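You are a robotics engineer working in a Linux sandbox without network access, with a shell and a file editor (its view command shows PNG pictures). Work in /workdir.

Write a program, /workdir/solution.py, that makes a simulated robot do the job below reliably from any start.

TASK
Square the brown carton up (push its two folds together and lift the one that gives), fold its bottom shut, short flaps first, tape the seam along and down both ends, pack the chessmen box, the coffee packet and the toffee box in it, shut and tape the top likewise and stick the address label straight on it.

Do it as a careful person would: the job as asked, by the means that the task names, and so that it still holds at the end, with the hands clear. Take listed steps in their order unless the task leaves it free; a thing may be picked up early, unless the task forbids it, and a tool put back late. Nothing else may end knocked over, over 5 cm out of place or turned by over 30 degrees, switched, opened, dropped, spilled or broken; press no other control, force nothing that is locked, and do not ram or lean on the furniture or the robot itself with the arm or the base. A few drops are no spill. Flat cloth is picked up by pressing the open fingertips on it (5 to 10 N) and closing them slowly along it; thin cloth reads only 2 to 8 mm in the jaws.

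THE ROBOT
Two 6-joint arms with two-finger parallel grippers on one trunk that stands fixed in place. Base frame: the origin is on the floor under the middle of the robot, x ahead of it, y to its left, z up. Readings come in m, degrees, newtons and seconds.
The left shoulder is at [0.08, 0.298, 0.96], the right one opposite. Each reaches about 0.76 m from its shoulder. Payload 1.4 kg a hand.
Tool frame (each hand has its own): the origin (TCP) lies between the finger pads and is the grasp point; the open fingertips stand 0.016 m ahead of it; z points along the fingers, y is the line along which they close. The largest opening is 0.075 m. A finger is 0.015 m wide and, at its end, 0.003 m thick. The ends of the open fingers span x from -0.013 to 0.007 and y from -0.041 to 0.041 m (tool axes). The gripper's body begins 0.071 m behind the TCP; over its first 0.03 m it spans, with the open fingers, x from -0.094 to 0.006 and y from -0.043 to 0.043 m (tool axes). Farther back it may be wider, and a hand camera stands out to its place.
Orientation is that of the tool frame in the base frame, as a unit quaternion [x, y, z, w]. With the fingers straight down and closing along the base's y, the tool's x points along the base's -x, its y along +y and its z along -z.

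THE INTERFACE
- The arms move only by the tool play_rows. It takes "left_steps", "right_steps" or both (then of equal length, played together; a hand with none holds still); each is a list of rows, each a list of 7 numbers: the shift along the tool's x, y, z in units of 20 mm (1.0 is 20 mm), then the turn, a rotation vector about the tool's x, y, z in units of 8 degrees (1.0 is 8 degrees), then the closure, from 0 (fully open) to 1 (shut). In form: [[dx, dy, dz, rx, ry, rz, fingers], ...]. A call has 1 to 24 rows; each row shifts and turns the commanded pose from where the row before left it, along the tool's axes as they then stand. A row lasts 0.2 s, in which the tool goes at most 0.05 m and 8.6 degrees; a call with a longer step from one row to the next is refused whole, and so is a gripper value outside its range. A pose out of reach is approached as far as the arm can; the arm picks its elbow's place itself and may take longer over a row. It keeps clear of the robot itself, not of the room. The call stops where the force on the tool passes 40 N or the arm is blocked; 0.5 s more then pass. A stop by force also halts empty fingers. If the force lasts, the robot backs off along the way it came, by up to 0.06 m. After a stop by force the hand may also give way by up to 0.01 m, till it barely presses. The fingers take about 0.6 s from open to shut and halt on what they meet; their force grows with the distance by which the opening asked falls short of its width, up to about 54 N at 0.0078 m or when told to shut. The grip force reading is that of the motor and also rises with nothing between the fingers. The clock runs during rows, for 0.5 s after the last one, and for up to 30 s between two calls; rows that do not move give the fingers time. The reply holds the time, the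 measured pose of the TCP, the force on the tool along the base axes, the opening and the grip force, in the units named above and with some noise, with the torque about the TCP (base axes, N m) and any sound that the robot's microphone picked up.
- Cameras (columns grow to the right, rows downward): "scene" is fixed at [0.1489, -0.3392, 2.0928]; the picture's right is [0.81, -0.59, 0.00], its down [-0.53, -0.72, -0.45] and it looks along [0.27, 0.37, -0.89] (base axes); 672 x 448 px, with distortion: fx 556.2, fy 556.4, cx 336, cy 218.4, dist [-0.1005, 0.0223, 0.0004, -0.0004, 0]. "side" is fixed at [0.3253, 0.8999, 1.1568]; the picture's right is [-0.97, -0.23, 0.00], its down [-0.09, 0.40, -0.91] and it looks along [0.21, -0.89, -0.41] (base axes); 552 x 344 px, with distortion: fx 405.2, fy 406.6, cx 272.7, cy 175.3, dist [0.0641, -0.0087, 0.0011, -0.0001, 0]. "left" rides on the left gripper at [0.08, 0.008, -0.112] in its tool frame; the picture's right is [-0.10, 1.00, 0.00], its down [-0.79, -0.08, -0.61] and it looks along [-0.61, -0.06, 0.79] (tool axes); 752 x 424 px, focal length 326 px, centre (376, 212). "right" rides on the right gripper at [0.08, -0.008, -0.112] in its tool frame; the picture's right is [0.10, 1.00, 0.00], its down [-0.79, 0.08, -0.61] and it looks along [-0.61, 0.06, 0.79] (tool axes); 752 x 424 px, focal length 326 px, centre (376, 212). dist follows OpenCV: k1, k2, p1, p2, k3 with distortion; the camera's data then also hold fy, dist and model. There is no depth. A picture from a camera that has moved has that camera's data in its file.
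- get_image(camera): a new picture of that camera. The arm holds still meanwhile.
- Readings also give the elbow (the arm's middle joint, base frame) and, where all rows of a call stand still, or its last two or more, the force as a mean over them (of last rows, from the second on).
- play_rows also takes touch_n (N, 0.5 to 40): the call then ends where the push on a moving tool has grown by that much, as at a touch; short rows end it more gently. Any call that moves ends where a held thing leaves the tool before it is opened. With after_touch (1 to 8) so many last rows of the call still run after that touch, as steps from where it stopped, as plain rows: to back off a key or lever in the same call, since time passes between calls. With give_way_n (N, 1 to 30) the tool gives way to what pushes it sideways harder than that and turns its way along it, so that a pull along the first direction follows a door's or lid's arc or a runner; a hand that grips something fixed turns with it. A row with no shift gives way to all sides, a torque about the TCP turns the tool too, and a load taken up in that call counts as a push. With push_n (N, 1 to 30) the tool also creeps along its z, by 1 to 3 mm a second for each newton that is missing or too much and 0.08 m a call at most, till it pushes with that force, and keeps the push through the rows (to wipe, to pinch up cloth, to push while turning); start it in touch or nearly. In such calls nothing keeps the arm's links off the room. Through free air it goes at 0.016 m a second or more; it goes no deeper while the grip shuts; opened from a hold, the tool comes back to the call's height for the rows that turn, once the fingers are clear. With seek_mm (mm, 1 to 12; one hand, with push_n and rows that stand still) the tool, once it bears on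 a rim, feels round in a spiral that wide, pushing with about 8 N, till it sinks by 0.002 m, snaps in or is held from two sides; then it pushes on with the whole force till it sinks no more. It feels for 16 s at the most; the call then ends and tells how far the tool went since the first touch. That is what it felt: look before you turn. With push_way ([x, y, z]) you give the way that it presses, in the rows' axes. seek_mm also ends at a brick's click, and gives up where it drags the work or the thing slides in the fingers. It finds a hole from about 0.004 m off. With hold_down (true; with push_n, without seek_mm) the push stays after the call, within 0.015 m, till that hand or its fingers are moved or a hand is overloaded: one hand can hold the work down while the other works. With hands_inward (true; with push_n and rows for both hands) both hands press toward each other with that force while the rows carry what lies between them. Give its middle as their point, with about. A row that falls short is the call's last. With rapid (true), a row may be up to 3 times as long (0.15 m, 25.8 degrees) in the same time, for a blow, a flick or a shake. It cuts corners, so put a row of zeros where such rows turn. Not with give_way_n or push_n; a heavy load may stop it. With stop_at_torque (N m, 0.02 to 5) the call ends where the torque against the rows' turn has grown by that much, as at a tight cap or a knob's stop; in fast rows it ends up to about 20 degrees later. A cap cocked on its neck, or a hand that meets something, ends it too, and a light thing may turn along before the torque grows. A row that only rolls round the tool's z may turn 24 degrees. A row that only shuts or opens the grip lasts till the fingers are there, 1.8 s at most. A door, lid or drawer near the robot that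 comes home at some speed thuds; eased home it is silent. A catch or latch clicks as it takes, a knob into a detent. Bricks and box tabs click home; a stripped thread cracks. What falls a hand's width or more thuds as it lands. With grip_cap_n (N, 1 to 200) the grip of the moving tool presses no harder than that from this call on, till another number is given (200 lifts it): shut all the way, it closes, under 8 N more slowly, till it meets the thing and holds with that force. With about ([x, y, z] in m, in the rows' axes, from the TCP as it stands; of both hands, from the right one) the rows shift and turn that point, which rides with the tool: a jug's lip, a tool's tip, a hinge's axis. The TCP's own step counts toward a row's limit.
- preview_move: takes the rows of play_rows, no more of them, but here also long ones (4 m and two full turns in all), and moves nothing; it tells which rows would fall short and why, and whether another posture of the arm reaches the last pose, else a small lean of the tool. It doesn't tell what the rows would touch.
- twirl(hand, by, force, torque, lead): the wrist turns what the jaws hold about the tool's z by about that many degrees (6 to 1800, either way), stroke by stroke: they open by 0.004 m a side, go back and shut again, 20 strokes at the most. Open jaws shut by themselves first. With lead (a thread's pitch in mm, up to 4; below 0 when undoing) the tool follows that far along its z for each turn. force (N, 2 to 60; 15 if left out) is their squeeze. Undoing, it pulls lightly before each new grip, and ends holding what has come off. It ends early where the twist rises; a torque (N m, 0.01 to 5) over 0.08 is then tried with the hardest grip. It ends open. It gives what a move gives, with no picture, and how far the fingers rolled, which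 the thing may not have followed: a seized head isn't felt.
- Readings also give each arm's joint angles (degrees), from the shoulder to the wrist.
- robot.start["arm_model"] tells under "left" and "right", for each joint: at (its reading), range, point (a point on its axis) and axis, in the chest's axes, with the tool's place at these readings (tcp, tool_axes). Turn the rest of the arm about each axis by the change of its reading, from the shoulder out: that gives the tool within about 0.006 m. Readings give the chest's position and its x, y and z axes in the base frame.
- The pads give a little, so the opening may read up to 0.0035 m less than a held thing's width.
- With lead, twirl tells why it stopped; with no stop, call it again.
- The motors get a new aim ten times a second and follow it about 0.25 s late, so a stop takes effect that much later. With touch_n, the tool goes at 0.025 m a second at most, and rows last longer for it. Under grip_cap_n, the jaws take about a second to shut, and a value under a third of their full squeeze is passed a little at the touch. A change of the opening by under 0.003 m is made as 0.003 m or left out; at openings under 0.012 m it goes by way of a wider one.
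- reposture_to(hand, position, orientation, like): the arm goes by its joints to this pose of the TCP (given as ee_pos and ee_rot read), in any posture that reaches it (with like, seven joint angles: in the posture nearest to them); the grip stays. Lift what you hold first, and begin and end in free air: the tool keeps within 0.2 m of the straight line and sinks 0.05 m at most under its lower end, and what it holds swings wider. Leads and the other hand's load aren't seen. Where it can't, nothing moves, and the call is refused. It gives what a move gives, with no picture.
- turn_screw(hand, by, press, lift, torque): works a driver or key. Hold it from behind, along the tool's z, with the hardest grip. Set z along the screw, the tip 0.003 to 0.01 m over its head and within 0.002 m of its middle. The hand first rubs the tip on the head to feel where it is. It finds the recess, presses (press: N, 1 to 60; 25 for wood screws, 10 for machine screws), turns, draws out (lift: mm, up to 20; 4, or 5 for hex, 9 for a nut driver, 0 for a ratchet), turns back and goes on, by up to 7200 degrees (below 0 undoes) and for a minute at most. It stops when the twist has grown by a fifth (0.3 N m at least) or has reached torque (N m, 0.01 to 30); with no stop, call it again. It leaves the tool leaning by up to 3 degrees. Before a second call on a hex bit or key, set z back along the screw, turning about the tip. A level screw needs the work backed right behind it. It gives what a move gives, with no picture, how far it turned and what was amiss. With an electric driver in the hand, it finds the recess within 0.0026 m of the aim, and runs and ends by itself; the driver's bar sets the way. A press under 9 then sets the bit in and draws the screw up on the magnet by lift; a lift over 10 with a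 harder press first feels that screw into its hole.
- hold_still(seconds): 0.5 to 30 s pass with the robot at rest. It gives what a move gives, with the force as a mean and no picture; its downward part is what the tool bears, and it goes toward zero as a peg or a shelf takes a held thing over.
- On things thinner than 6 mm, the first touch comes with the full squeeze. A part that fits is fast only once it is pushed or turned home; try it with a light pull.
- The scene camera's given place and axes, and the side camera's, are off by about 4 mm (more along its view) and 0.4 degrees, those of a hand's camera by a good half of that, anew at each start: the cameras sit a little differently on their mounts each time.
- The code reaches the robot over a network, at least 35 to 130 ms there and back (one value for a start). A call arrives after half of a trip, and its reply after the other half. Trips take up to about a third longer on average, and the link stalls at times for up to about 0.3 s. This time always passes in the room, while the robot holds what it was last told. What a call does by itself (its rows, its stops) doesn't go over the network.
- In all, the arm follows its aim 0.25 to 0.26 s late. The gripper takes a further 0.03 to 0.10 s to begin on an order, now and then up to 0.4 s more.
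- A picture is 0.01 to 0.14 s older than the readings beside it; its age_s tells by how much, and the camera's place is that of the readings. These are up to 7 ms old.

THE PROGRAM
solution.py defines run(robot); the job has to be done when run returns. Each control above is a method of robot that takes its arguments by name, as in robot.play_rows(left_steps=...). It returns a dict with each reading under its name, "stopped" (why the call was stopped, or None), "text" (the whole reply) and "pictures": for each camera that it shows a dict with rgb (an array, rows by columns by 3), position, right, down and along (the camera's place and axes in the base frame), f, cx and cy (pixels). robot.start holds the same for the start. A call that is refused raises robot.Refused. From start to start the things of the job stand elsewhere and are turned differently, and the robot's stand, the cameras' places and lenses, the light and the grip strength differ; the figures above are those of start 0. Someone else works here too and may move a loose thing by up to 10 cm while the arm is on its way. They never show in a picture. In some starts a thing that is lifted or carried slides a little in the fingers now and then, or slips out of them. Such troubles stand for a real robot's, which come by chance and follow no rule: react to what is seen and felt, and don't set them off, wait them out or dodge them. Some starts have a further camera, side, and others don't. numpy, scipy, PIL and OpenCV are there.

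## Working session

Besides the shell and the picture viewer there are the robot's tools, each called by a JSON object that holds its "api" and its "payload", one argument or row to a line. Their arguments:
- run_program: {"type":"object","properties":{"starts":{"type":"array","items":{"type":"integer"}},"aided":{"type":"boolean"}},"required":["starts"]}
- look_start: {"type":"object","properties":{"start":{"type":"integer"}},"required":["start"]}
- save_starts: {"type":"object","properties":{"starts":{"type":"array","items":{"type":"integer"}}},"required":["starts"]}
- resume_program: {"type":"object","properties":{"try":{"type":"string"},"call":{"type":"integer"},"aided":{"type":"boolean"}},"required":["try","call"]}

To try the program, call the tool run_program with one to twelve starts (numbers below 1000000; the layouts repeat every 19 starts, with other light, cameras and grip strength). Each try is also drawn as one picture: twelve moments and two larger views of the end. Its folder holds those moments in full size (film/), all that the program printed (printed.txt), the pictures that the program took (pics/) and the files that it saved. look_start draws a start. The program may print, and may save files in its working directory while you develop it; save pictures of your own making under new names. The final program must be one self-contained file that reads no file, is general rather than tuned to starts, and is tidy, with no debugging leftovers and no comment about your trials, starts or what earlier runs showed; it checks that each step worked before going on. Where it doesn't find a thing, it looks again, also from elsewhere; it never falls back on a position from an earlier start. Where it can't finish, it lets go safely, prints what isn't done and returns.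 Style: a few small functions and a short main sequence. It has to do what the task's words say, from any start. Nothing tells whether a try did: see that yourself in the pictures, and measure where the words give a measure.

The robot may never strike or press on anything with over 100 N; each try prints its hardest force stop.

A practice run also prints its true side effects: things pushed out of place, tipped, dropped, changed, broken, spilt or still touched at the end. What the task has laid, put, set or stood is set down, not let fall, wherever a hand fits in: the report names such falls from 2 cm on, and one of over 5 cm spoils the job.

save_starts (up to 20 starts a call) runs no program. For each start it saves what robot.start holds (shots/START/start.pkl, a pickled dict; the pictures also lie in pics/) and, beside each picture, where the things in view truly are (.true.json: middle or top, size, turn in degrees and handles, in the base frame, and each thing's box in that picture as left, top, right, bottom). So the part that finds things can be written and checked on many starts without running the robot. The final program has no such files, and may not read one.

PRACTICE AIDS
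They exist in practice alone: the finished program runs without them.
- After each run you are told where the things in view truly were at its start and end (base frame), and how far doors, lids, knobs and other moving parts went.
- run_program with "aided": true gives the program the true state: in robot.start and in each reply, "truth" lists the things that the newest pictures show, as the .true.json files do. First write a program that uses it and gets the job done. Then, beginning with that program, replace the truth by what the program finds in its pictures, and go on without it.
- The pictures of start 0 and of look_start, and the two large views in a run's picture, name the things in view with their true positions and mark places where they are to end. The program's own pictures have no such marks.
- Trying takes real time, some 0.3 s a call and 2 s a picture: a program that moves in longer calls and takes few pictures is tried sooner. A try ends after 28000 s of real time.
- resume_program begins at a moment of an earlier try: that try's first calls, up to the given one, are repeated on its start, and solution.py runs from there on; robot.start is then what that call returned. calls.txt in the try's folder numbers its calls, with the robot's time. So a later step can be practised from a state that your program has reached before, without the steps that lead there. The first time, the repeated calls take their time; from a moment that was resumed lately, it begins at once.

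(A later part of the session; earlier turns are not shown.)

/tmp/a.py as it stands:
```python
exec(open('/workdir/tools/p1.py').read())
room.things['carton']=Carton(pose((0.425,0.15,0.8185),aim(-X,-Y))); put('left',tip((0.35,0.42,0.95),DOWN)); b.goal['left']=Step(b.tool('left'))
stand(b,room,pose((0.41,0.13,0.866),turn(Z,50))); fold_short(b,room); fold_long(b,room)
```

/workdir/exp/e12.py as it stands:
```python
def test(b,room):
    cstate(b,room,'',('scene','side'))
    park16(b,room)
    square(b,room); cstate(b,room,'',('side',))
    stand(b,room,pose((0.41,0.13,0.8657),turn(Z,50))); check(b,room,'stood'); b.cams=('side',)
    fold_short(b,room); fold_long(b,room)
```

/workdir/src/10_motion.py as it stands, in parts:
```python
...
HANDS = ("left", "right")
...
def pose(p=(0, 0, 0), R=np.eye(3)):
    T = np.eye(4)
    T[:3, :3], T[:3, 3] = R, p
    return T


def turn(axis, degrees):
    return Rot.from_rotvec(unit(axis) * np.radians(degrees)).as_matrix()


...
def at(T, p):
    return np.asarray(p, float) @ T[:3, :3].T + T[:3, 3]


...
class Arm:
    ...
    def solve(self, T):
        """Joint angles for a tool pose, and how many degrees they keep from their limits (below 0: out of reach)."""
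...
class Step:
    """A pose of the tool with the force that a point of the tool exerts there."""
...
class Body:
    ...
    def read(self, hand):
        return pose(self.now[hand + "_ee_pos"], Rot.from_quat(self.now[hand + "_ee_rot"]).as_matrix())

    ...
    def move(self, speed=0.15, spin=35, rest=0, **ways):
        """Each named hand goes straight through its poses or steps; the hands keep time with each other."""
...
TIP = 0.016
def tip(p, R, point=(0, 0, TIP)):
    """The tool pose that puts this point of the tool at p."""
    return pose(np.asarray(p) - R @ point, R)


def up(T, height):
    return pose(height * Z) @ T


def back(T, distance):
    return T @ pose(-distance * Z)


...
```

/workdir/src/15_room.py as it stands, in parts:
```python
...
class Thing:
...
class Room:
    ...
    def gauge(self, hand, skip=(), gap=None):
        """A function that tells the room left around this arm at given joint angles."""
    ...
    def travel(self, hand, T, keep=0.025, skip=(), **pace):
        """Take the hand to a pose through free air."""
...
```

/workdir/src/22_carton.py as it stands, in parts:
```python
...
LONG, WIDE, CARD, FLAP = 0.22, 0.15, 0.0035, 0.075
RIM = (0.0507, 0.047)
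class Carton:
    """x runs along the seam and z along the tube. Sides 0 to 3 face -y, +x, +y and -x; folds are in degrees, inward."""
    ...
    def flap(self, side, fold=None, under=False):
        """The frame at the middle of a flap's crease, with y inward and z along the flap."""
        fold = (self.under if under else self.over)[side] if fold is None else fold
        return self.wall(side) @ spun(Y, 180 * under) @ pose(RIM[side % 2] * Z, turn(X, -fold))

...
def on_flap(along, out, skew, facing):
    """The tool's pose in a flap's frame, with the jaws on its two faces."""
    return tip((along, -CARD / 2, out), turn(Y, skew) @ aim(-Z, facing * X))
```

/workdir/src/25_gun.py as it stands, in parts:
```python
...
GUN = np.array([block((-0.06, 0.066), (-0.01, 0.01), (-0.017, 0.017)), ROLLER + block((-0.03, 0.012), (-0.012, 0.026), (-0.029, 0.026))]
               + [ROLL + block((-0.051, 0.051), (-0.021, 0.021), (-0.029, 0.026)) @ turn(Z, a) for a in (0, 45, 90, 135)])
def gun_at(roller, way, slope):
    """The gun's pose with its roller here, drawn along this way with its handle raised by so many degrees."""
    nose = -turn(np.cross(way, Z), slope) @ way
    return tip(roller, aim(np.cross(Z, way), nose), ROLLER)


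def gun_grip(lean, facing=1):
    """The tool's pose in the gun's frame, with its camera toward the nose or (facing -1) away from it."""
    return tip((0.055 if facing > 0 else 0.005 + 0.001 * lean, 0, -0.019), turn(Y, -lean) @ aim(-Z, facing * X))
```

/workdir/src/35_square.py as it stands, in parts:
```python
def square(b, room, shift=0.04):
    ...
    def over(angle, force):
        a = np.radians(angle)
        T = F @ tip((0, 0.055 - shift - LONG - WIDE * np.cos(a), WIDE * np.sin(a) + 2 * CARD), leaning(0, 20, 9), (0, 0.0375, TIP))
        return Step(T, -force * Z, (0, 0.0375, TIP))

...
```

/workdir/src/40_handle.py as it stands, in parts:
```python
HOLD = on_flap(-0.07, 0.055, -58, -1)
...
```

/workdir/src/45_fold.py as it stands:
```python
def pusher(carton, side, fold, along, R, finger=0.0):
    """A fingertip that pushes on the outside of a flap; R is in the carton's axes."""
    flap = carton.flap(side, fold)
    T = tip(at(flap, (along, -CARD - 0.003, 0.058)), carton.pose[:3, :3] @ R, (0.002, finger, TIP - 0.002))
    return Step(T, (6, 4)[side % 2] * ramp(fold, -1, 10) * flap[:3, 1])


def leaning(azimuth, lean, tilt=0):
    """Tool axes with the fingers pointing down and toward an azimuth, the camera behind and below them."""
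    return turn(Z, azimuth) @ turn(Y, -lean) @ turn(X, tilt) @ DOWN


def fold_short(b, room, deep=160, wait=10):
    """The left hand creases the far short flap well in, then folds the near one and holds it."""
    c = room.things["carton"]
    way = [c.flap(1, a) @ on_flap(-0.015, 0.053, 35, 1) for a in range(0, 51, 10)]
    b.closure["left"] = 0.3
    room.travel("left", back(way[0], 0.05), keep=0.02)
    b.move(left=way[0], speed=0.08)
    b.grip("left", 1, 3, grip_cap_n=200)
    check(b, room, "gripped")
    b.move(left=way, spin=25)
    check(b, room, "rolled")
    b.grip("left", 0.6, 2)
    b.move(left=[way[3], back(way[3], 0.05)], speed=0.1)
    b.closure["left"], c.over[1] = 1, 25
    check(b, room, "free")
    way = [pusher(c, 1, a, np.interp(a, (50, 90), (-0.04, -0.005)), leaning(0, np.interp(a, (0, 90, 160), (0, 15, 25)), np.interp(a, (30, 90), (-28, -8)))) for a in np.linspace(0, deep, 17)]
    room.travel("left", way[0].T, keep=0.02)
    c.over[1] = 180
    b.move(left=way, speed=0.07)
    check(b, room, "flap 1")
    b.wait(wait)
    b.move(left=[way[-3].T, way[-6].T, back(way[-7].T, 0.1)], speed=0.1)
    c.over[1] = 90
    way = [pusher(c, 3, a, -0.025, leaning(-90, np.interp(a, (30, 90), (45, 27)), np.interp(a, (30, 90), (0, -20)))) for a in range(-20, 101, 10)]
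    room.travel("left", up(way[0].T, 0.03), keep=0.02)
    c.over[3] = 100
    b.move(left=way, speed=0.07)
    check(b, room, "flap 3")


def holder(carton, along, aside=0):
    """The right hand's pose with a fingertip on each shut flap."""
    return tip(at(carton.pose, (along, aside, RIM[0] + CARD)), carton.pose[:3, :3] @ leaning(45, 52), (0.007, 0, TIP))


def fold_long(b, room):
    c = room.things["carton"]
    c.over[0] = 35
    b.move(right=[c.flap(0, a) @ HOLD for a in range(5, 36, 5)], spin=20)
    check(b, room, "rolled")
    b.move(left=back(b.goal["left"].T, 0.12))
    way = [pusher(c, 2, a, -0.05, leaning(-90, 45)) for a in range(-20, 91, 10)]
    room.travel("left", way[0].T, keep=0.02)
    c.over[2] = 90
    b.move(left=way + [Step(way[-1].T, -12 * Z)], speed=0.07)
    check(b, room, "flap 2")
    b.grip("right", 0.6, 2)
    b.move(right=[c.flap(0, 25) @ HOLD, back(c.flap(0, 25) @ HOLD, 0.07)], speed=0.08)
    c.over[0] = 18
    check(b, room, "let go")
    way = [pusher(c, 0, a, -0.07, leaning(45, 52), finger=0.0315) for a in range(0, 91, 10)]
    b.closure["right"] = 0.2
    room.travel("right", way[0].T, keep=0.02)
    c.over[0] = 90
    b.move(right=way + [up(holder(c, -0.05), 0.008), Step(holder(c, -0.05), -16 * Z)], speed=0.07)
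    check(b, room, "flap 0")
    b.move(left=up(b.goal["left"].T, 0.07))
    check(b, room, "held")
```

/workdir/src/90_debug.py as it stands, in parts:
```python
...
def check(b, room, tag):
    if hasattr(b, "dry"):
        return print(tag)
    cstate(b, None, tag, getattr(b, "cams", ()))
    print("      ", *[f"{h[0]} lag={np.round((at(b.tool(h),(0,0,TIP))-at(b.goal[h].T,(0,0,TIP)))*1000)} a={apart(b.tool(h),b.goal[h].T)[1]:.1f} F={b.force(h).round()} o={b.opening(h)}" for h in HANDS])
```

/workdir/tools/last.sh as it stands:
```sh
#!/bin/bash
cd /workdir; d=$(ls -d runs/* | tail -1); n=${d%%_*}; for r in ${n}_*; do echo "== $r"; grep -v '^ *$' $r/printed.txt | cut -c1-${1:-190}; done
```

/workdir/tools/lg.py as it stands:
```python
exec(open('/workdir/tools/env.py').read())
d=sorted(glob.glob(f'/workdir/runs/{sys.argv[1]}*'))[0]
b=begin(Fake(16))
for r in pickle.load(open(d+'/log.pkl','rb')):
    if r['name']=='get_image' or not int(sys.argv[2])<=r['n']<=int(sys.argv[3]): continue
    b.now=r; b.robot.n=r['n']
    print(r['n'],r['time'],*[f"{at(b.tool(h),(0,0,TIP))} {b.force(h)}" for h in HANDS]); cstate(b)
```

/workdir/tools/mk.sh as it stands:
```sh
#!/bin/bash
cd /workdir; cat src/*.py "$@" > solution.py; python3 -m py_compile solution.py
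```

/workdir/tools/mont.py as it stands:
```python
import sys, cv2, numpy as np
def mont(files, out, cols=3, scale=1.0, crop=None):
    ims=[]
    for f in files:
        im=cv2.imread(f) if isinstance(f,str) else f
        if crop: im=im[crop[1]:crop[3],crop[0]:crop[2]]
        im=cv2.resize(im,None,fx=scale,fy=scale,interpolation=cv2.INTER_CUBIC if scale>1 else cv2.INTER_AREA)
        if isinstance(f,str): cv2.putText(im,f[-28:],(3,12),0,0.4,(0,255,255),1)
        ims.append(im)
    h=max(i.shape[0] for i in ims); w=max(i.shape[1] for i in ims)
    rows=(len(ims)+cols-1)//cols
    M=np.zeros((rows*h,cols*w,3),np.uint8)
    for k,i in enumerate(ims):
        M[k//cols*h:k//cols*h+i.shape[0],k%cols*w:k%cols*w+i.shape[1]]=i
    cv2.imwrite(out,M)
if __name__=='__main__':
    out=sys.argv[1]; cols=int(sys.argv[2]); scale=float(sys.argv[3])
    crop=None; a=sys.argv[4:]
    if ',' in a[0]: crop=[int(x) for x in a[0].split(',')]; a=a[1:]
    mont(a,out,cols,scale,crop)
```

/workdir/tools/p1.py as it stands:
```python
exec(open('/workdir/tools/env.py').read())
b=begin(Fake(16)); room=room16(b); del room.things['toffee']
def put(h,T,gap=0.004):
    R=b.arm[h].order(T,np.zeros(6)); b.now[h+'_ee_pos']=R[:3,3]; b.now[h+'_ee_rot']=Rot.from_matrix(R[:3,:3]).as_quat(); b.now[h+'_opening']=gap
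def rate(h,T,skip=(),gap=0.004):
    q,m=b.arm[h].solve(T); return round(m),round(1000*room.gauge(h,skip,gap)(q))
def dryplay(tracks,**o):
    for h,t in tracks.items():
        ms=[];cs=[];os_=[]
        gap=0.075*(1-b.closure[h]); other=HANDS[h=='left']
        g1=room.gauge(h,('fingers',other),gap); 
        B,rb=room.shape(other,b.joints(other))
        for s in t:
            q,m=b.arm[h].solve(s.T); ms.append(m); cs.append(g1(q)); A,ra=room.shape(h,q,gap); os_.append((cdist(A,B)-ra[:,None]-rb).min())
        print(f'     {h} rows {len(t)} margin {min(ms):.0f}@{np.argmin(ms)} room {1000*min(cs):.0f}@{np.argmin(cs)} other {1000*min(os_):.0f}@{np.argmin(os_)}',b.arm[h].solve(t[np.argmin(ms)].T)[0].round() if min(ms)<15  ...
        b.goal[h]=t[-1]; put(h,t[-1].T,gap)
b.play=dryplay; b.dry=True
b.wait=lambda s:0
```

{"api": "run_program", "payload": {
  "starts": [16],
  "aided": true
}}

```text
start 16: the program ran to its end; ended at 151 s after 63 calls; force stops 1, the hardest at 48 N; side effects: parcel back bottom is still touched; parcel right bottom is still touched; picture: runs/038_start16/film.png
truly, at the start (base frame, m): brown carton middle [0.425, 0.19, 0.742], turned -90.0 degrees; chessmen box middle [0.528, -0.234, 0.761], turned 90.0 degrees; brown carton inside top [0.38, 0.19, 0.818], turned -90.0 degrees; coffee packet middle [0.655, -0.317, 0.76], turned -19.0 degrees; toffee box middle [0.601, 0.009, 0.757], turned 64.0 degrees; address label middle [0.355, -0.255, 0.815], turned -90.0 degrees; brown carton front bottom flap middle [0.336, 0.19, 0.742], turned to 0.0 degrees (shut 90.0, open 0.0); brown carton back bottom flap middle [0.336, 0.04, 0.751], turned to 0.0 degrees (shut 90.0, open 0.0); brown carton left bottom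 flap middle [0.34, 0.225, 0.748], turned to 0.0 degrees (shut 90.0, open 0.0); brown carton right bottom flap middle [0.34, 0.005, 0.744], turned to -0.0 degrees (shut 90.0, open 0.0); brown carton back wall middle [0.425, 0.04, 0.751], turned to 178.0 degrees (shut 90.0, open 0.0); brown carton left wall middle [0.425, 0.225, 0.748], turned to 2.0 degrees (shut 90.0, open 0.0); brown carton right wall middle [0.425, 0.005, 0.744], turned to 2.0 degrees (shut 90.0, open 0.0); brown carton front top flap middle [0.514, 0.19, 0.742], turned to 0.0 degrees (shut 90.0, open 0.0); brown carton back top flap middle [0.514, 0.04, 0.751], turned to 0.0 degrees (shut 90.0, open 0.0); brown carton left top flap middle [0.51, 0.225, 0.748], turned to 0.0 degrees (shut 90.0, open 0.0)
truly, at the end (base frame, m): brown carton middle [0.453, 0.126, 0.881], turned 176.0 degrees; chessmen box middle [0.528, -0.234, 0.761], turned 90.0 degrees; brown carton inside top [0.441, 0.051, 0.926], turned 176.0 degrees; coffee packet middle [0.655, -0.317, 0.76], turned -19.0 degrees; toffee box middle [0.601, 0.009, 0.757], turned 64.0 degrees; address label middle [0.355, -0.255, 0.815], turned -90.0 degrees; brown carton right wall middle [0.334, 0.058, 0.864], turned to 87.4 degrees (shut 90.0, open 0.0); brown carton right bottom flap middle [0.32, 0.06, 0.948], turned to -2.9 degrees (shut 90.0, open 0.0); brown carton front bottom flap middle [0.44, 0.127, 0.969], turned to 1.3 degrees (shut 90.0, open 0.0); brown carton back wall middle [0.436, -0.026, 0.881], turned to 92.6 degrees (shut 90.0, open 0.0); brown carton back bottom flap middle [0.423, -0.023, 0.969], turned to 3.0 degrees (shut 90.0, open 0.0); brown carton right top flap middle [0.347, 0.057, 0.78], turned to -0.0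 degrees (shut 90.0, open 0.0); brown carton left bottom flap middle [0.511, 0.047, 0.936], turned to 93.9 degrees (shut 90.0, open 0.0); brown carton back top flap middle [0.449, -0.028, 0.793], turned to -0.4 degrees (shut 90.0, open 0.0); brown carton front top flap middle [0.467, 0.124, 0.793], turned to 1.4 degrees (shut 90.0, open 0.0); brown carton left wall middle [0.555, 0.042, 0.898], turned to 87.4 degrees (shut 90.0, open 0.0)
truly, parts that move: brown carton front bottom flap turns from 90 (shut) to 0 (open) degrees: 0 at the start, 0 to 1.5 on the way, 1.3 at the end; brown carton back bottom flap turns from 90 (shut) to 0 (open) degrees: 0 at the start, -1.7 to 5.4 on the way, 3 at the end; brown carton left bottom flap turns from 90 (shut) to 0 (open) degrees: 0 at the start, 0 to 156.8 on the way, 93.9 at the end; brown carton right bottom flap turns from 90 (shut) to 0 (open) degrees: -0 at the start, -3.2 to 0.7 on the way, -2.9 at the end; brown carton back wall turns from 90 (shut) to 0 (open) degrees: 178 at the start, 45 to 178 on the way, 92.6 at the end; brown carton left wall turns from 90 (shut) to 0 (open) degrees: 2 at the start, 2 to 135 on the way, 87.4 at the end; brown carton right wall turns from 90 (shut) to 0 (open) degrees: 2 at the start, 2 to 135 on the way, 87.4 at the end; brown carton front top flap turns from 90 (shut) to 0 (open) degrees: 0 at the start, -1 to 2.3 on the way, 1.4 at the end
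```

```bash
cd /workdir; tools/last.sh 170 | tail -n +14
```

```text
(100, 4) #18 c=[0.423 0.159 0.824] yaw=-91 z=[-1.    0.02 -0.  ] a=107 un=[ 0. -0.  0.  4.] ov=[ 0. -0.  0.  0.]
       l lag=[-1. -1.  1.] a=0.7 F=[ 2.  5. -2.] o=0.0 r lag=[1. 2. 2.] a=0.6 F=[8. 1. 5.] o=0.0749
on top #20 c=[0.423 0.141 0.819] yaw=-91 z=[-1.    0.02 -0.  ] a=90 un=[ 0. -0.  0.  1.] ov=[ 0. -0.  0.  0.]
       l lag=[ 1. -0.  0.] a=0.1 F=[-2. -0.  1.] o=0.0 r lag=[  8. -15.   1.] a=5.0 F=[ 1.  1. 19.] o=0.0749
over #22 c=[0.419 0.161 0.796] yaw=-91 z=[-1.    0.02 -0.  ] a=135 un=[0. 0. 0. 1.] ov=[ 0. -0.  0.  0.]
       l lag=[ 7.  4. -3.] a=1.9 F=[0. 0. 1.] o=0.0 r lag=[ -7. -27. -11.] a=5.5 F=[-4. -4. 35.] o=0.0745
square #24 c=[0.418 0.107 0.819] yaw=-89 z=[-1.   -0.01 -0.  ] a=92 un=[0. 0. 0. 1.] ov=[0. 0. 0. 0.]
       l lag=[ 7.  3. -3.] a=1.9 F=[-2. -1. -1.] o=0.0 r lag=[1. 1. 1.] a=0.2 F=[-5. -5. -3.] o=0.0749
 #25 c=[0.418 0.107 0.819] yaw=-89 z=[-1.   -0.01 -0.  ] a=92 un=[0. 0. 0. 1.] ov=[0. 0. 0. 0.]
stood #32 c=[0.407 0.13  0.869] yaw=51 z=[-0.    0.02  1.  ] a=90 un=[0. 1. 0. 0.] ov=[-0.  0.  0. -0.]
       l lag=[ 7.  3. -3.] a=1.9 F=[-0. -0.  0.] o=0.0 r lag=[ 1. -1.  2.] a=0.3 F=[-0. -1.  2.] o=0.0025
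gripped #36 c=[0.407 0.129 0.869] yaw=50 z=[0.   0.02 1.  ] a=91 un=[0. 1. 0. 0.] ov=[-0.  1.  0. -0.]
       l lag=[-1.  1.  1.] a=0.2 F=[-4.  0. -1.] o=0.0025 r lag=[ 1. -1.  1.] a=0.3 F=[-0. -1.  1.] o=0.0025
rolled #38 c=[0.408 0.128 0.868] yaw=50 z=[0.01 0.02 1.  ] a=91 un=[0. 1. 0. 0.] ov=[-0. 50.  0. -0.]
       l lag=[-1.  0. -0.] a=0.8 F=[-0. -1.  2.] o=0.0025 r lag=[ 1. -1.  1.] a=0.3 F=[ 0. -1.  0.] o=0.0025
free #41 c=[0.407 0.127 0.868] yaw=50 z=[0.01 0.01 1.  ] a=92 un=[0. 1. 0. 0.] ov=[ 0. 22.  0. -0.]
       l lag=[-0. -0. -0.] a=0.2 F=[ 3. -1.  0.] o=0.0295 r lag=[ 1. -1.  1.] a=0.3 F=[0. 0. 0.] o=0.0025
flap 1 #44 c=[0.406 0.14  0.868] yaw=51 z=[0.01 0.01 1.  ] a=84 un=[0. 1. 1. 0.] ov=[ -1. 152.   0.  -1.]
       l lag=[ 9. -4.  7.] a=2.6 F=[-2. -4.  6.] o=0.0 r lag=[-3.  2.  0.] a=1.1 F=[ 1.  3. -0.] o=0.0025
   STOP stopped in row 16 (left hand): the force on the tool passed its limit at 48 N (the readings are from after the stop); the commande
flap 3 #49 c=[0.447 0.12  0.868] yaw=41 z=[-0.01  0.01  1.  ] a=87 un=[ 0.  1. -1.  0.] ov=[-1. 98.  0.  1.]
       l lag=[0. 0. 0.] a=0.0 F=[-3. -0.  5.] o=0.0 r lag=[ 17. -14.   0.] a=8.5 F=[2. 0. 0.] o=0.0029
   STOP stopped in row 14 (right hand): the arm was blocked (hand on the other arm); the commanded pose is now the measured one
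rolled #51 c=[0.508 0.115 0.905] yaw=28 z=[-0.34  0.11  0.93] a=88 un=[0. 1. 1. 0.] ov=[ 5. 94.  0. -1.]
       l lag=[-17.  24. -11.] a=5.4 F=[-1.  3.  0.] o=0.0 r lag=[0. 0. 0.] a=0.0 F=[ 0. -3.  3.] o=0.0029
flap 2 #55 c=[0.506 0.118 0.904] yaw=30 z=[-0.35  0.12  0.93] a=87 un=[0. 1. 1. 0.] ov=[ 5. 94.  2. -1.]
       l lag=[-42.  39. -28.] a=12.3 F=[2. 1. 4.] o=0.0 r lag=[-1.  2.  0.] a=1.9 F=[-1. -4.  2.] o=0.0025
let go #58 c=[0.46  0.072 0.91 ] yaw=16 z=[-0.39  0.18  0.9 ] a=87 un=[0. 1. 0. 0.] ov=[ 1. 94.  1. -3.]
       l lag=[-44.  39. -29.] a=12.8 F=[-1.  0.  2.] o=0.0 r lag=[-1. -3. -4.] a=3.8 F=[2. 3. 1.] o=0.0295
flap 0 #61 c=[0.445 0.05  0.881] yaw=-4 z=[-0.15  0.02  0.99] a=87 un=[-0.  1.  1. -0.] ov=[ 3. 94.  1. -3.]
       l lag=[-45.  39. -30.] a=12.8 F=[-0. -0.  1.] o=0.0 r lag=[-14. -39. -42.] a=13.3 F=[1. 1. 9.] o=0.0594
held #63 c=[0.445 0.05  0.881] yaw=-4 z=[-0.15  0.02  0.99] a=87 un=[-0.  1.  1. -0.] ov=[ 3. 94.  1. -3.]
       l lag=[-10.  18.  -4.] a=5.1 F=[-2.  1. -4.] o=0.0 r lag=[-14. -39. -42.] a=13.2 F=[ 2. -0. 10.] o=0.0594
```

```bash
cd /workdir; python3 tools/lg.py 038 44 50 | cut -c1-400; ls runs/038_start16/film runs/038_start16/pics | grep png | tr '\n' ' '; sed -n 44,50p runs/038_start16/calls.txt;  python3 tools/mont.py v/a.png 2 1 $(ls runs/038_start16/pics/*side.png | tail -7 | head -2) runs/038_start16/film/08* runs/038_start16/film/09*
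```

```text
45 114.0 [0.4804 0.1919 0.8644] [-2.4 -1.6  2.4] [0.4232 0.0316 0.9714] [ 0.4  1.9 -1.1]
 #45 c=[0.406 0.141 0.868] yaw=52 z=[0.01 0.01 1.  ] a=84 un=[0. 1. 1. 0.] ov=[ -1. 157.   0.  -1.]
46 116.7 [0.4223 0.1542 1.0018] [ 0.2  0.1 -2.6] [0.4241 0.0311 0.9714] [-0.3  0.6  0. ]
 #46 c=[0.404 0.137 0.868] yaw=51 z=[0.01 0.01 1.  ] a=87 un=[0. 1. 1. 0.] ov=[ -0. 107.   0.  -1.]
47 120.1 [0.3061 0.0381 0.9957] [ 0.3 -0.8  2.6] [0.4242 0.0309 0.9714] [ 0.7  0.6 -0.5]
 #47 c=[0.404 0.137 0.868] yaw=51 z=[0.01 0.01 1.  ] a=87 un=[0. 1. 1. 0.] ov=[-0. 98.  0. -1.]
48 123.9 [0.3265 0.052  0.9715] [-2.9 -0.3  4.8] [0.4431 0.015  0.9717] [1.8 0.2 0. ]
 #48 c=[0.447 0.12  0.868] yaw=41 z=[-0.01  0.01  1.  ] a=87 un=[ 0.  1. -1.  0.] ov=[-1. 98.  0.  1.]
50 127.9 [0.3097 0.0762 0.9607] [-1.2  2.9  0.4] [0.4404 0.0312 0.9991] [ 0.  -3.1  2.7]
 #50 c=[0.507 0.115 0.905] yaw=28 z=[-0.34  0.11  0.93] a=89 un=[0. 1. 1. 0.] ov=[ 5. 94.  0. -1.]
00_0s.png 01_7s.png 02_22s.png 03_28s.png 04_40s.png 05_69s.png 06_80s.png 07_91s.png 08_114s.png 09_120s.png 10_136s.png 11_151s.png 000_left.png 000_right.png 000_scene.png 000_side.png 001_scene.png 002_side.png 008_side.png 013_side.png 032_side.png 047_side.png 049_side.png 053_side.png 057_side.png 064_side.png 067_side.png 072_side.png 075_side.png 079_side.png 081_side.png 44 103.5 s get_image
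45 114.0 s hold_still
46 116.7 s play_rows
47 120.1 s play_rows
48 123.9 s play_rows
49 124.0 s get_image
50 127.9 s play_rows
```

View /workdir/v/a.png

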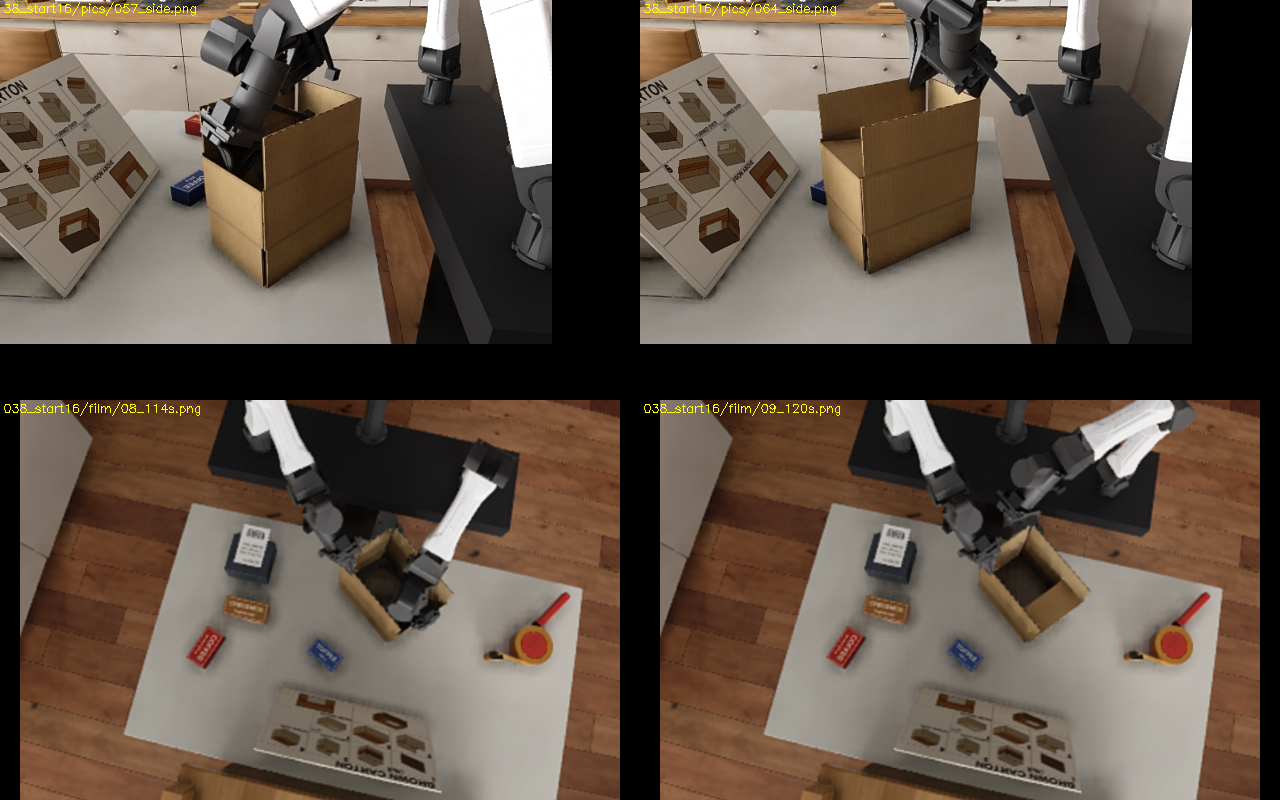

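```bash
cd /workdir; python3 - <<'E'
s=open('/workdir/src/45_fold.py').read()
a=s.index('    check(b, room, "flap 3")')
s=s[:a]+'''    check(b, room, "flap 3")
    b.move(left=back(way[-3].T, 0.1))
    c.over[3] = 55


def holder(carton, along, aside=0):
    """The right hand's pose with a fingertip on each shut flap."""
    return tip(at(carton.pose, (along, aside, RIM[0] + CARD)), carton.pose[:3, :3] @ leaning(42, 58), (0.007, 0, TIP))


def fold_long(b, room):
    c = room.things["carton"]
    way = [pusher(c, 2, a, 0.07, leaning(-90, 50)) for a in range(-20, 91, 10)]
    room.travel("left", way[0].T, keep=0.02)
    astride = c.flap(0, 0) @ pose(0.011 * Y)
    b.closure["right"] = 0.63
    b.move(right=astride @ HOLD, speed=0.03)
    b.move(right=[astride @ on_flap(-0.07, out, -50, -1) for out in (0.055, 0)], speed=0.08)
    c.over[2:] = 90
    check(b, room, "astride")
    b.move(left=way + [Step(way[-1].T, -14 * Z)], speed=0.07)
    check(b, room, "flap 2")
    way = [pusher(c, 0, a, 0.06, leaning(42, 58), finger=-0.0315) for a in range(-15, 91, 15)]
    b.move(right=astride @ on_flap(-0.06, 0.095, -50, -1))
    b.closure["right"] = 0.2
    b.move(right=up(way[0].T, 0.04))
    c.over[0] = 90
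    b.move(right=way + [Step(holder(c, 0.04), -18 * Z)], speed=0.07)
    check(b, room, "flap 0")
    b.move(left=back(b.goal["left"].T, 0.08))
    check(b, room, "held")
'''
open('/workdir/src/45_fold.py','w').write(s)
E
sed -i 's/^HOLD = .*/HOLD = on_flap(-0.03, 0.055, -52, -1)/' src/40_handle.py; sed -i 's/leaning(0, 20, 9), (0, 0.0375, TIP))/leaning(0, 20), (0.007, 0, TIP))/; s/Step(T, -force \* Z, (0, 0.0375, TIP))/Step(T, -force * Z)/' src/35_square.py;  python3 /tmp/a.py; sed 's/0.41,0.13,0.866/0.45,0.2,0.866/' /tmp/a.py | python3 | tail -8;  tools/mk.sh exp/gun.py exp/e12.py
```

```text
     right rows 24 margin 14@0 room 63@23 other 268@20 [-28.   5.  98.  74.  88. -35.]
     right rows 6 margin 23@0 room 25@5 other 285@5 
     right rows 2 margin 26@0 room 13@0 other 293@0 
     right rows 10 margin 27@0 room 8@1 other 255@9 
     right rows 4 margin 49@0 room 63@0 other 256@0 
     right rows 17 margin 49@0 room 83@0 other 240@5 
     right rows 3 margin 71@0 room 105@2 other 306@2 
     left rows 10 margin 14@0 room 63@9 other 108@9 [-17.  18.  85.  74.  88. -21.]
     left rows 4 margin 37@0 room 35@3 other 95@3 
     left rows 3 margin 44@0 room 20@0 other 100@0 
gripped
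     left rows 11 margin 44@0 room 15@10 other 5@10 
rolled
     left rows 2 margin 50@0 room 15@0 other 5@0 
     left rows 6 margin 54@0 room 23@0 other 14@0 
free
     left rows 23 margin 17@18 room 44@22 other 31@0 
     left rows 22 margin 31@14 room 10@21 other 27@8 
flap 1
     left rows 10 margin 13@9 room 18@0 other 28@6 [ 22.  17.  76.  74. 103.  69.]
     left rows 15 margin 15@0 room 44@14 other 23@5 
     left rows 16 margin 44@14 room 0@15 other 25@11 
flap 3
     left rows 5 margin 25@4 room 2@0 other 34@0 
     left rows 9 margin 21@4 room 45@7 other 77@0 
     right rows 2 margin 74@0 room 12@1 other 111@1 
     right rows 7 margin 63@6 room 1@5 other 111@0 
astride
     left rows 16 margin 34@0 room 34@13 other 29@13 
flap 2
     right rows 4 margin 64@3 room 1@0 other 35@0 
     right rows 7 margin 1@6 room 45@6 other 34@0 [ 33.  56.  25.  59.  43. -41.]
     right rows 22 margin 8@0 room -1@17 other 15@17 [ 33.  53.  35.  53.  43. -41.]
flap 0
     left rows 7 margin 37@2 room 42@0 other 28@0 
held
     left rows 16 margin 37@0 room 34@13 other 29@13 
flap 2
     right rows 4 margin 57@3 room 1@0 other 35@0 
     right rows 7 margin -75@6 room 22@6 other 34@0 [ 37.  65.  14.  59.  46. -37.]
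     right rows 22 margin -68@0 room -2@17 other 3@14 [ 37.  67.  14.  57.  46. -37.]
flap 0
     left rows 7 margin 39@1 room 42@0 other 21@0 
held
```

```bash
cd /workdir; cat > /tmp/b.py <<'E'
exec(open('/workdir/tools/p1.py').read())
for h in HANDS: b.arm[h].offset[:]=0
room.things={k:room.things[k] for k in ('table',)}
G=gun_grip(12)
for cx,cy in ((0.38,0.08),(0.45,0.13),(0.39,0.17)):
  for psi in (35,45,55):
    c=room.things['carton']=Carton(pose((cx,cy,0.866),turn(Z,psi)),over=(90,95,90,95)); w=c.pose[:3,0]
    res=[]
    guns=[gun_at(at(c.pose,(x,0,0.0542+z)),w,s) for x,z,s in ((-0.126,-0.05,82),(-0.126,0,80),(-0.11,0.012,72),(-0.085,0.012,72))]
    for x0,yaw,lean in product((0,0.02,0.04),(40,50,58),(50,60)):
        R=c.pose[:3,:3]@leaning(yaw,lean); T=tip(at(c.pose,(x0,0,0.0542)),R,(0.007,0,TIP))
        room.things.pop('gun',0)
        q,m=b.arm['right'].solve(T); m0=b.arm['right'].solve(pusher(c,0,-15,x0,leaning(10,60),-0.0375).T)[1]
        cc=room.gauge('right',('fingers','left'),0.075)(q); cl=[]
        for g in guns:
            put('left',g@G,0.022); room.things['gun']=Thing(g,GUN); cl.append(room.gauge('right',('carton',),0.075)(q))
        res.append((round(min(m,m0,cc*1000+12,min(cl)*1000-5)),x0,yaw,lean,round(m),round(m0),round(cc*1000),round(min(cl)*1000)))
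    print(cx,cy,psi,'gun',round(min(b.arm['left'].solve(g@G)[1] for g in guns)),*sorted(res)[-3:])
E
python3 /tmp/b.py
```

```text
0.38 0.08 35 gun 32 (18, 0.04, 58, 60, 42, 66, 29, 23) (19, 0.04, 50, 50, 56, 66, 28, 24) (26, 0.04, 58, 50, 50, 66, 37, 31)
0.38 0.08 45 gun 35 (16, 0.04, 50, 60, 41, 71, 20, 21) (18, 0.04, 58, 60, 35, 71, 29, 23) (20, 0.04, 58, 50, 43, 71, 37, 25)
0.38 0.08 55 gun 40 (3, 0.02, 50, 50, 44, 64, 28, 8) (9, 0.04, 50, 60, 35, 64, 20, 14) (13, 0.04, 58, 60, 31, 64, 29, 18)
0.45 0.13 35 gun 35 (14, 0.04, 50, 50, 14, 81, 28, 24) (16, 0.04, 50, 60, 49, 81, 20, 21) (18, 0.04, 58, 60, 30, 81, 29, 23)
0.45 0.13 45 gun 37 (4, 0.02, 50, 50, 11, 74, 28, 9) (6, 0.04, 40, 60, 49, 74, 0, 11) (16, 0.04, 50, 60, 24, 74, 20, 21)
0.45 0.13 55 gun 41 (-11, 0.04, 40, 60, 27, 61, 0, -6) (-5, 0.02, 40, 60, 41, 63, 0, 0) (-2, 0.02, 50, 60, 10, 63, 20, 3)
0.39 0.17 35 gun 27 (18, 0.04, 58, 60, 47, 84, 29, 23) (19, 0.04, 50, 50, 34, 84, 28, 24) (19, 0.04, 58, 50, 19, 84, 37, 31)
0.39 0.17 45 gun 27 (14, 0.04, 50, 50, 14, 81, 28, 24) (16, 0.04, 50, 60, 46, 81, 20, 21) (18, 0.04, 58, 60, 27, 81, 29, 23)
0.39 0.17 55 gun 30 (1, 0.04, 40, 60, 47, 71, 0, 6) (4, 0.02, 50, 50, 9, 70, 28, 9) (11, 0.04, 50, 60, 22, 71, 20, 16)
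```

```bash
cd /workdir; python3 - <<'E'
s=open('/workdir/src/45_fold.py').read()
a=s.index('    b.move(left=way + [Step(way[-1].T, -14 * Z)]')
s=s[:a]+'''    b.move(left=way, speed=0.07)
    check(b, room, "flap 2")
    again = [pusher(c, 2, a, -0.085, leaning(-95, 55)).T for a in range(30, 91, 15)]
    b.move(left=[s.T for s in way[:4:-1]] + again + [Step(again[-1], -15 * Z)], speed=0.1)
    check(b, room, "again")
    way = [pusher(c, 0, a, np.interp(a, (40, 90), (0.06, 0.07)), leaning(np.interp(a, (20, 90), (25, 52)), 57), finger=-0.039) for a in range(-15, 91, 15)]
    b.move(right=astride @ on_flap(-0.06, 0.095, -50, -1))
    b.closure["right"] = 0
    b.move(right=up(way[0].T, 0.03))
    c.over[0] = 90
    b.move(right=way + [Step(holder(c, 0.04), -18 * Z)], speed=0.07)
    check(b, room, "flap 0")
    b.move(left=back(b.goal["left"].T, 0.08))
    check(b, room, "held")
'''
s=s.replace('leaning(42, 58)','leaning(52, 57)')
s=s.replace('''    b.closure["left"] = 0.3
''','''    b.closure["left"] = 0.3
''').replace('''    b.move(left=way, spin=25)
''','''    b.move(right=c.flap(0, -14) @ HOLD)
    c.over[0] = -14
    b.move(left=way, spin=25)
''').replace('on_flap(-0.015, 0.053, 35, 1)','on_flap(-0.005, 0.053, 38, 1)').replace('''    b.closure["right"] = 0.63
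''','''    b.move(right=c.flap(0, 0) @ HOLD)
    b.closure["right"], c.over[0] = 0.63, 0
''').replace('on_flap(-0.07, out, -50, -1)','on_flap(-0.078, out, -50, -1)')
open('/workdir/src/45_fold.py','w').write(s)
E
sed -i 's/turn(Z,50)/turn(Z,40)/' /tmp/a.py exp/e12.py; python3 /tmp/a.py | awk '/rows/{split($5,m,"@");split($7,r,"@");split($9,o,"@"); if(m[1]<12||r[1]<8||o[1]<35)print;next}{print}'; sed 's/0.41,0.13,0.866/0.45,0.13,0.866/' /tmp/a.py | python3 | grep '\[';  tools/mk.sh exp/gun.py exp/e12.py
```

```text
gripped
rolled
free
flap 1
     left rows 17 margin 5@1 room 44@16 other 65@8 [ 21.  20.  62.  83. 100.  59.]
     left rows 16 margin 37@14 room 0@15 other 59@14 
flap 3
     left rows 5 margin 17@4 room 2@0 other 69@0 
     right rows 7 margin 58@6 room 1@6 other 111@0 
astride
     left rows 14 margin 36@0 room 34@13 other 32@13 
flap 2
     left rows 24 margin 36@0 room 31@19 other 32@0 
again
     right rows 4 margin 63@0 room 2@0 other 136@1 
     right rows 22 margin 50@21 room 15@15 other 28@17 
flap 0
held
     right rows 24 margin 14@0 room 63@23 other 268@20 [-28.   5.  98.  74.  88. -35.]
     left rows 11 margin 13@0 room 55@10 other 117@10 [-17.  19.  83.  74.  87. -22.]
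     left rows 20 margin 14@19 room 44@19 other 85@0 [ 4. 48. 41. 71. 70. 47.]
     left rows 22 margin 14@0 room 10@21 other 60@13 [ 4. 48. 41. 71. 70. 47.]
     left rows 10 margin 12@9 room 18@0 other 59@5 [ 19.  27.  62.  76. 100.  57.]
     left rows 15 margin 14@0 room 44@14 other 61@6 [21. 24. 65. 73. 98. 52.]
     left rows 5 margin 15@4 room 2@0 other 69@0 [ 10.  12.  83.  72.  58. -40.]
```

{"api": "run_program", "payload": {
  "starts": [16],
  "aided": true
}}

```text
start 16: the program ran to its end; ended at 148 s after 68 calls; force stops 2, the hardest at 51 N; side effects: parcel right top is still touched; parcel front bottom is still touched; picture: runs/039_start16/film.png
truly, at the start (base frame, m): brown carton middle [0.425, 0.19, 0.742], turned -90.0 degrees; chessmen box middle [0.528, -0.234, 0.761], turned 90.0 degrees; brown carton inside top [0.38, 0.19, 0.818], turned -90.0 degrees; coffee packet middle [0.655, -0.317, 0.76], turned -19.0 degrees; toffee box middle [0.601, 0.009, 0.757], turned 64.0 degrees; address label middle [0.355, -0.255, 0.815], turned -90.0 degrees; brown carton front bottom flap middle [0.336, 0.19, 0.742], turned to 0.0 degrees (shut 90.0, open 0.0); brown carton back bottom flap middle [0.336, 0.04, 0.751], turned to 0.0 degrees (shut 90.0, open 0.0); brown carton left bottom flap middle [0.34, 0.225, 0.748], turned to 0.0 degrees (shut 90.0, open 0.0); brown carton right bottom flap middle [0.34, 0.005, 0.744], turned to -0.0 degrees (shut 90.0, open 0.0); brown carton back wall middle [0.425, 0.04, 0.751], turned to 178.0 degrees (shut 90.0, open 0.0); brown carton left wall middle [0.425, 0.225, 0.748], turned to 2.0 degrees (shut 90.0, open 0.0); brown carton right wall middle [0.425, 0.005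, 0.744], turned to 2.0 degrees (shut 90.0, open 0.0); brown carton front top flap middle [0.514, 0.19, 0.742], turned to 0.0 degrees (shut 90.0, open 0.0); brown carton back top flap middle [0.514, 0.04, 0.751], turned to 0.0 degrees (shut 90.0, open 0.0); brown carton left top flap middle [0.51, 0.225, 0.748], turned to 0.0 degrees (shut 90.0, open 0.0)
truly, at the end (base frame, m): brown carton middle [0.297, 0.235, 0.898], turned -103.0 degrees; chessmen box middle [0.528, -0.234, 0.761], turned 90.0 degrees; brown carton inside top [0.358, 0.218, 0.836], turned -103.0 degrees; coffee packet middle [0.655, -0.317, 0.76], turned -19.0 degrees; toffee box middle [0.604, 0.008, 0.757], turned 68.0 degrees; address label middle [0.355, -0.255, 0.815], turned -90.0 degrees; brown carton back bottom flap middle [0.397, 0.137, 0.797], turned to 7.8 degrees (shut 90.0, open 0.0); brown carton right bottom flap middle [0.355, 0.06, 0.867], turned to -17.2 degrees (shut 90.0, open 0.0); brown carton front bottom flap middle [0.381, 0.217, 0.921], turned to 0.4 degrees (shut 90.0, open 0.0); brown carton right wall middle [0.28, 0.086, 0.84], turned to 62.9 degrees (shut 90.0, open 0.0); brown carton back wall middle [0.315, 0.154, 0.769], turned to 117.1 degrees (shut 90.0, open 0.0); brown carton left bottom flap middle [0.412, 0.304, 0.838], turned to -32.8 degrees (shut 90.0, open 0.0); brown carton right top flap middle [0.2, 0.103, 0.818], turned to -1.3 degrees (shut 90.0, open 0.0); brown carton front top flap middle [0.213, 0.253, 0.874], turned to 0.5 degrees (shut 90.0, open 0.0); brown carton left wall middle [0.331, 0.303, 0.827], turned to 62.9 degrees (shut 90.0, open 0.0); brown carton back top flap middle [0.23, 0.173, 0.751], turned to 8.4 degrees (shut 90.0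, open 0.0)
truly, parts that move: brown carton front bottom flap turns from 90 (shut) to 0 (open) degrees: 0 at the start, -0.9 to 3.5 on the way, 0.4 at the end; brown carton back bottom flap turns from 90 (shut) to 0 (open) degrees: 0 at the start, -11.2 to 24.3 on the way, 7.8 at the end; brown carton left bottom flap turns from 90 (shut) to 0 (open) degrees: 0 at the start, -69.9 to 0 on the way, -32.8 at the end; brown carton right bottom flap turns from 90 (shut) to 0 (open) degrees: -0 at the start, -37 to 3.5 on the way, -17.2 at the end; brown carton back wall turns from 90 (shut) to 0 (open) degrees: 178 at the start, 45 to 178 on the way, 117.1 at the end; brown carton left wall turns from 90 (shut) to 0 (open) degrees: 2 at the start, 2 to 135 on the way, 62.9 at the end; brown carton right wall turns from 90 (shut) to 0 (open) degrees: 2 at the start, 2 to 135 on the way, 62.9 at the end; brown carton front top flap turns from 90 (shut) to 0 (open) degrees: 0 at the start, -10.8 to 1.6 on the way, 0.5 at the end
```

```bash
cd /workdir; tools/last.sh 170 | tail -n +16
```

```text
on top #20 c=[0.423 0.163 0.816] yaw=-92 z=[-1.    0.03 -0.  ] a=106 un=[ 0. -0.  0.  4.] ov=[ 0. -0.  0.  0.]
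       l lag=[ 3.  8. -5.] a=2.3 F=[ 2.  6. -3.] o=0.0 r lag=[-18. -15. -23.] a=0.9 F=[-3. -2. 26.] o=0.0745
   STOP stopped in row 7 (right hand): the force on the tool passed its limit at 51 N (the readings are from after the stop); the commande
over #22 c=[0.412 0.129 0.796] yaw=-91 z=[-1.    0.02  0.  ] a=135 un=[ 0. -0.  0.  4.] ov=[ 0. -0.  0.  0.]
       l lag=[ 8.  4. -2.] a=2.2 F=[-0. -0.  0.] o=0.0 r lag=[0. 0. 0.] a=0.0 F=[-1. -2. 15.] o=0.0745
   STOP stopped in row 4 (right hand): the force on the tool passed its limit at 45 N (the readings are from after the stop); the commande
square #24 c=[0.413 0.13  0.796] yaw=-91 z=[-1.    0.02  0.  ] a=135 un=[0. 0. 0. 4.] ov=[0. 0. 0. 0.]
       l lag=[ 8.  4. -2.] a=2.2 F=[-4. -2. -1.] o=0.0 r lag=[0. 0. 0.] a=0.0 F=[-1. -2. 14.] o=0.0745
 #25 c=[0.413 0.13  0.796] yaw=-91 z=[-1.    0.02 -0.  ] a=135 un=[0. 0. 0. 4.] ov=[0. 0. 0. 0.]
   STOP right hand out of reach, approached as far as the arm can: row 23 (row 23: the arm would meet the robot's body; short by 0.019 m a
stood #33 c=[0.37  0.127 0.881] yaw=38 z=[0.12 0.09 0.99] a=91 un=[-0.  1.  0.  0.] ov=[ 2. -2.  1.  0.]
       l lag=[ 8.  4. -2.] a=2.2 F=[-2. -1.  0.] o=0.0 r lag=[ 8.  5. 17.] a=3.6 F=[-5. -6.  8.] o=0.0029
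gripped #37 c=[0.356 0.096 0.886] yaw=36 z=[0.12 0.07 0.99] a=119 un=[ 6. -1.  1.  0.] ov=[  4. -15.   1.   0.]
       l lag=[ -7. -18.   5.] a=5.8 F=[-8. -2.  9.] o=0.0097 r lag=[14.  2. 17.] a=4.5 F=[ 3. -1.  8.] o=0.0029
   STOP left hand out of reach, approached as far as the arm can: row 6 (row 6: the arm would meet the other arm; short by 0.005 m and 4.0
rolled #40 c=[0.363 0.073 0.89 ] yaw=37 z=[0.16 0.05 0.99] a=128 un=[13. -6.  1.  0.] ov=[-5. -7.  1.  0.]
       l lag=[0. 0. 0.] a=0.0 F=[-10.   3.  20.] o=0.0094 r lag=[24. -8. 16.] a=6.7 F=[ 4. -8.  6.] o=0.0029
   STOP left hand out of reach, approached as far as the arm can: row 1 (row 1: the arm would meet the other arm; short by 0.006 m and 6.0
free #43 c=[0.36  0.102 0.89 ] yaw=40 z=[0.16 0.05 0.99] a=112 un=[-2. -1.  1.  0.] ov=[-6. -6.  4.  0.]
       l lag=[0. 0. 0.] a=0.0 F=[-7.  3.  0.] o=0.0299 r lag=[16.  2. 18.] a=5.2 F=[-0. -2.  8.] o=0.0029
   travel left lacks 0.005
   STOP stopped in row 22 (left hand): the held thing left the tool; the commanded pose is now the measured one
flap 1 #46 c=[0.298 0.055 0.925] yaw=-138 z=[ 0.71 -0.21  0.67] a=134 un=[ -1.   0.  13. -26.] ov=[ -1.   4.  20. -33.]
       l lag=[0. 0. 0.] a=0.0 F=[-2.  2.  2.] o=0.0 r lag=[-14. -28. -35.] a=10.0 F=[ 2. -0. -0.] o=0.004
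flap 3 #51 c=[0.376 0.123 0.868] yaw=47 z=[ 0.69 -0.19  0.7 ] a=34 un=[  7. -26. -11.  -4.] ov=[ 18. -33.  -0. -13.]
       l lag=[  8. -13.   0.] a=3.4 F=[-0. -0.  9.] o=0.0 r lag=[-11. -18. -26.] a=7.7 F=[ 0. -0. -0.] o=0.0036
astride #57 c=[0.342 0.151 0.874] yaw=-163 z=[ 0.6  -0.65  0.47] a=54 un=[ -1.  -2.   8. -26.] ov=[ -0.  -2.   8. -33.]
       l lag=[ 6. -6. -7.] a=2.5 F=[-1. -1.  2.] o=0.0 r lag=[-16. -36. -25.] a=9.7 F=[0. 0. 2.] o=0.0281
   STOP left hand out of reach, approached as far as the arm can: row 11 (row 11: the arm would meet the other arm; short by 0.012 m and 1
flap 2 #59 c=[0.347 0.167 0.853] yaw=-140 z=[ 0.74 -0.62  0.26] a=55 un=[ -1.  -4.  11. -26.] ov=[ -0. -37.   8. -33.]
       l lag=[0. 0. 0.] a=0.0 F=[-4.  4.  3.] o=0.0 r lag=[-14. -46. -29.] a=11.5 F=[ 4. -4.  1.] o=0.0281
   STOP left hand out of reach, approached as far as the arm can: row 1 (row 1: the arm would meet the other arm; short by 0.015 m and 2.0
again #61 c=[0.347 0.167 0.853] yaw=-140 z=[ 0.74 -0.62  0.26] a=55 un=[ -1.  -4.  11. -26.] ov=[ -0. -37.   8. -33.]
       l lag=[0. 0. 0.] a=0.0 F=[-4.  4.  4.] o=0.0 r lag=[-14. -46. -29.] a=11.5 F=[ 3. -5.  0.] o=0.0281
   STOP right hand out of reach, approached as far as the arm can: row 1 (row 1: the arm would meet the other arm; short by 0.023 m and 0.
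flap 0 #66 c=[0.306 0.195 0.833] yaw=-103 z=[ 0.94 -0.21  0.26] a=63 un=[  0.  -1.   8. -26.] ov=[  0. -17.   8. -33.]
       l lag=[-1. -1. -1.] a=0.6 F=[-0.  2.  2.] o=0.0 r lag=[  3. -25. -49.] a=10.6 F=[14.  2.  3.] o=0.0738
held #68 c=[0.306 0.195 0.833] yaw=-103 z=[ 0.94 -0.21  0.26] a=63 un=[  0.  -1.   8. -26.] ov=[  0. -17.   8. -33.]
       l lag=[ 1. -3.  0.] a=1.2 F=[-1. -1. -3.] o=0.0 r lag=[  3. -25. -49.] a=10.7 F=[12.  2.  2.] o=0.0738
```

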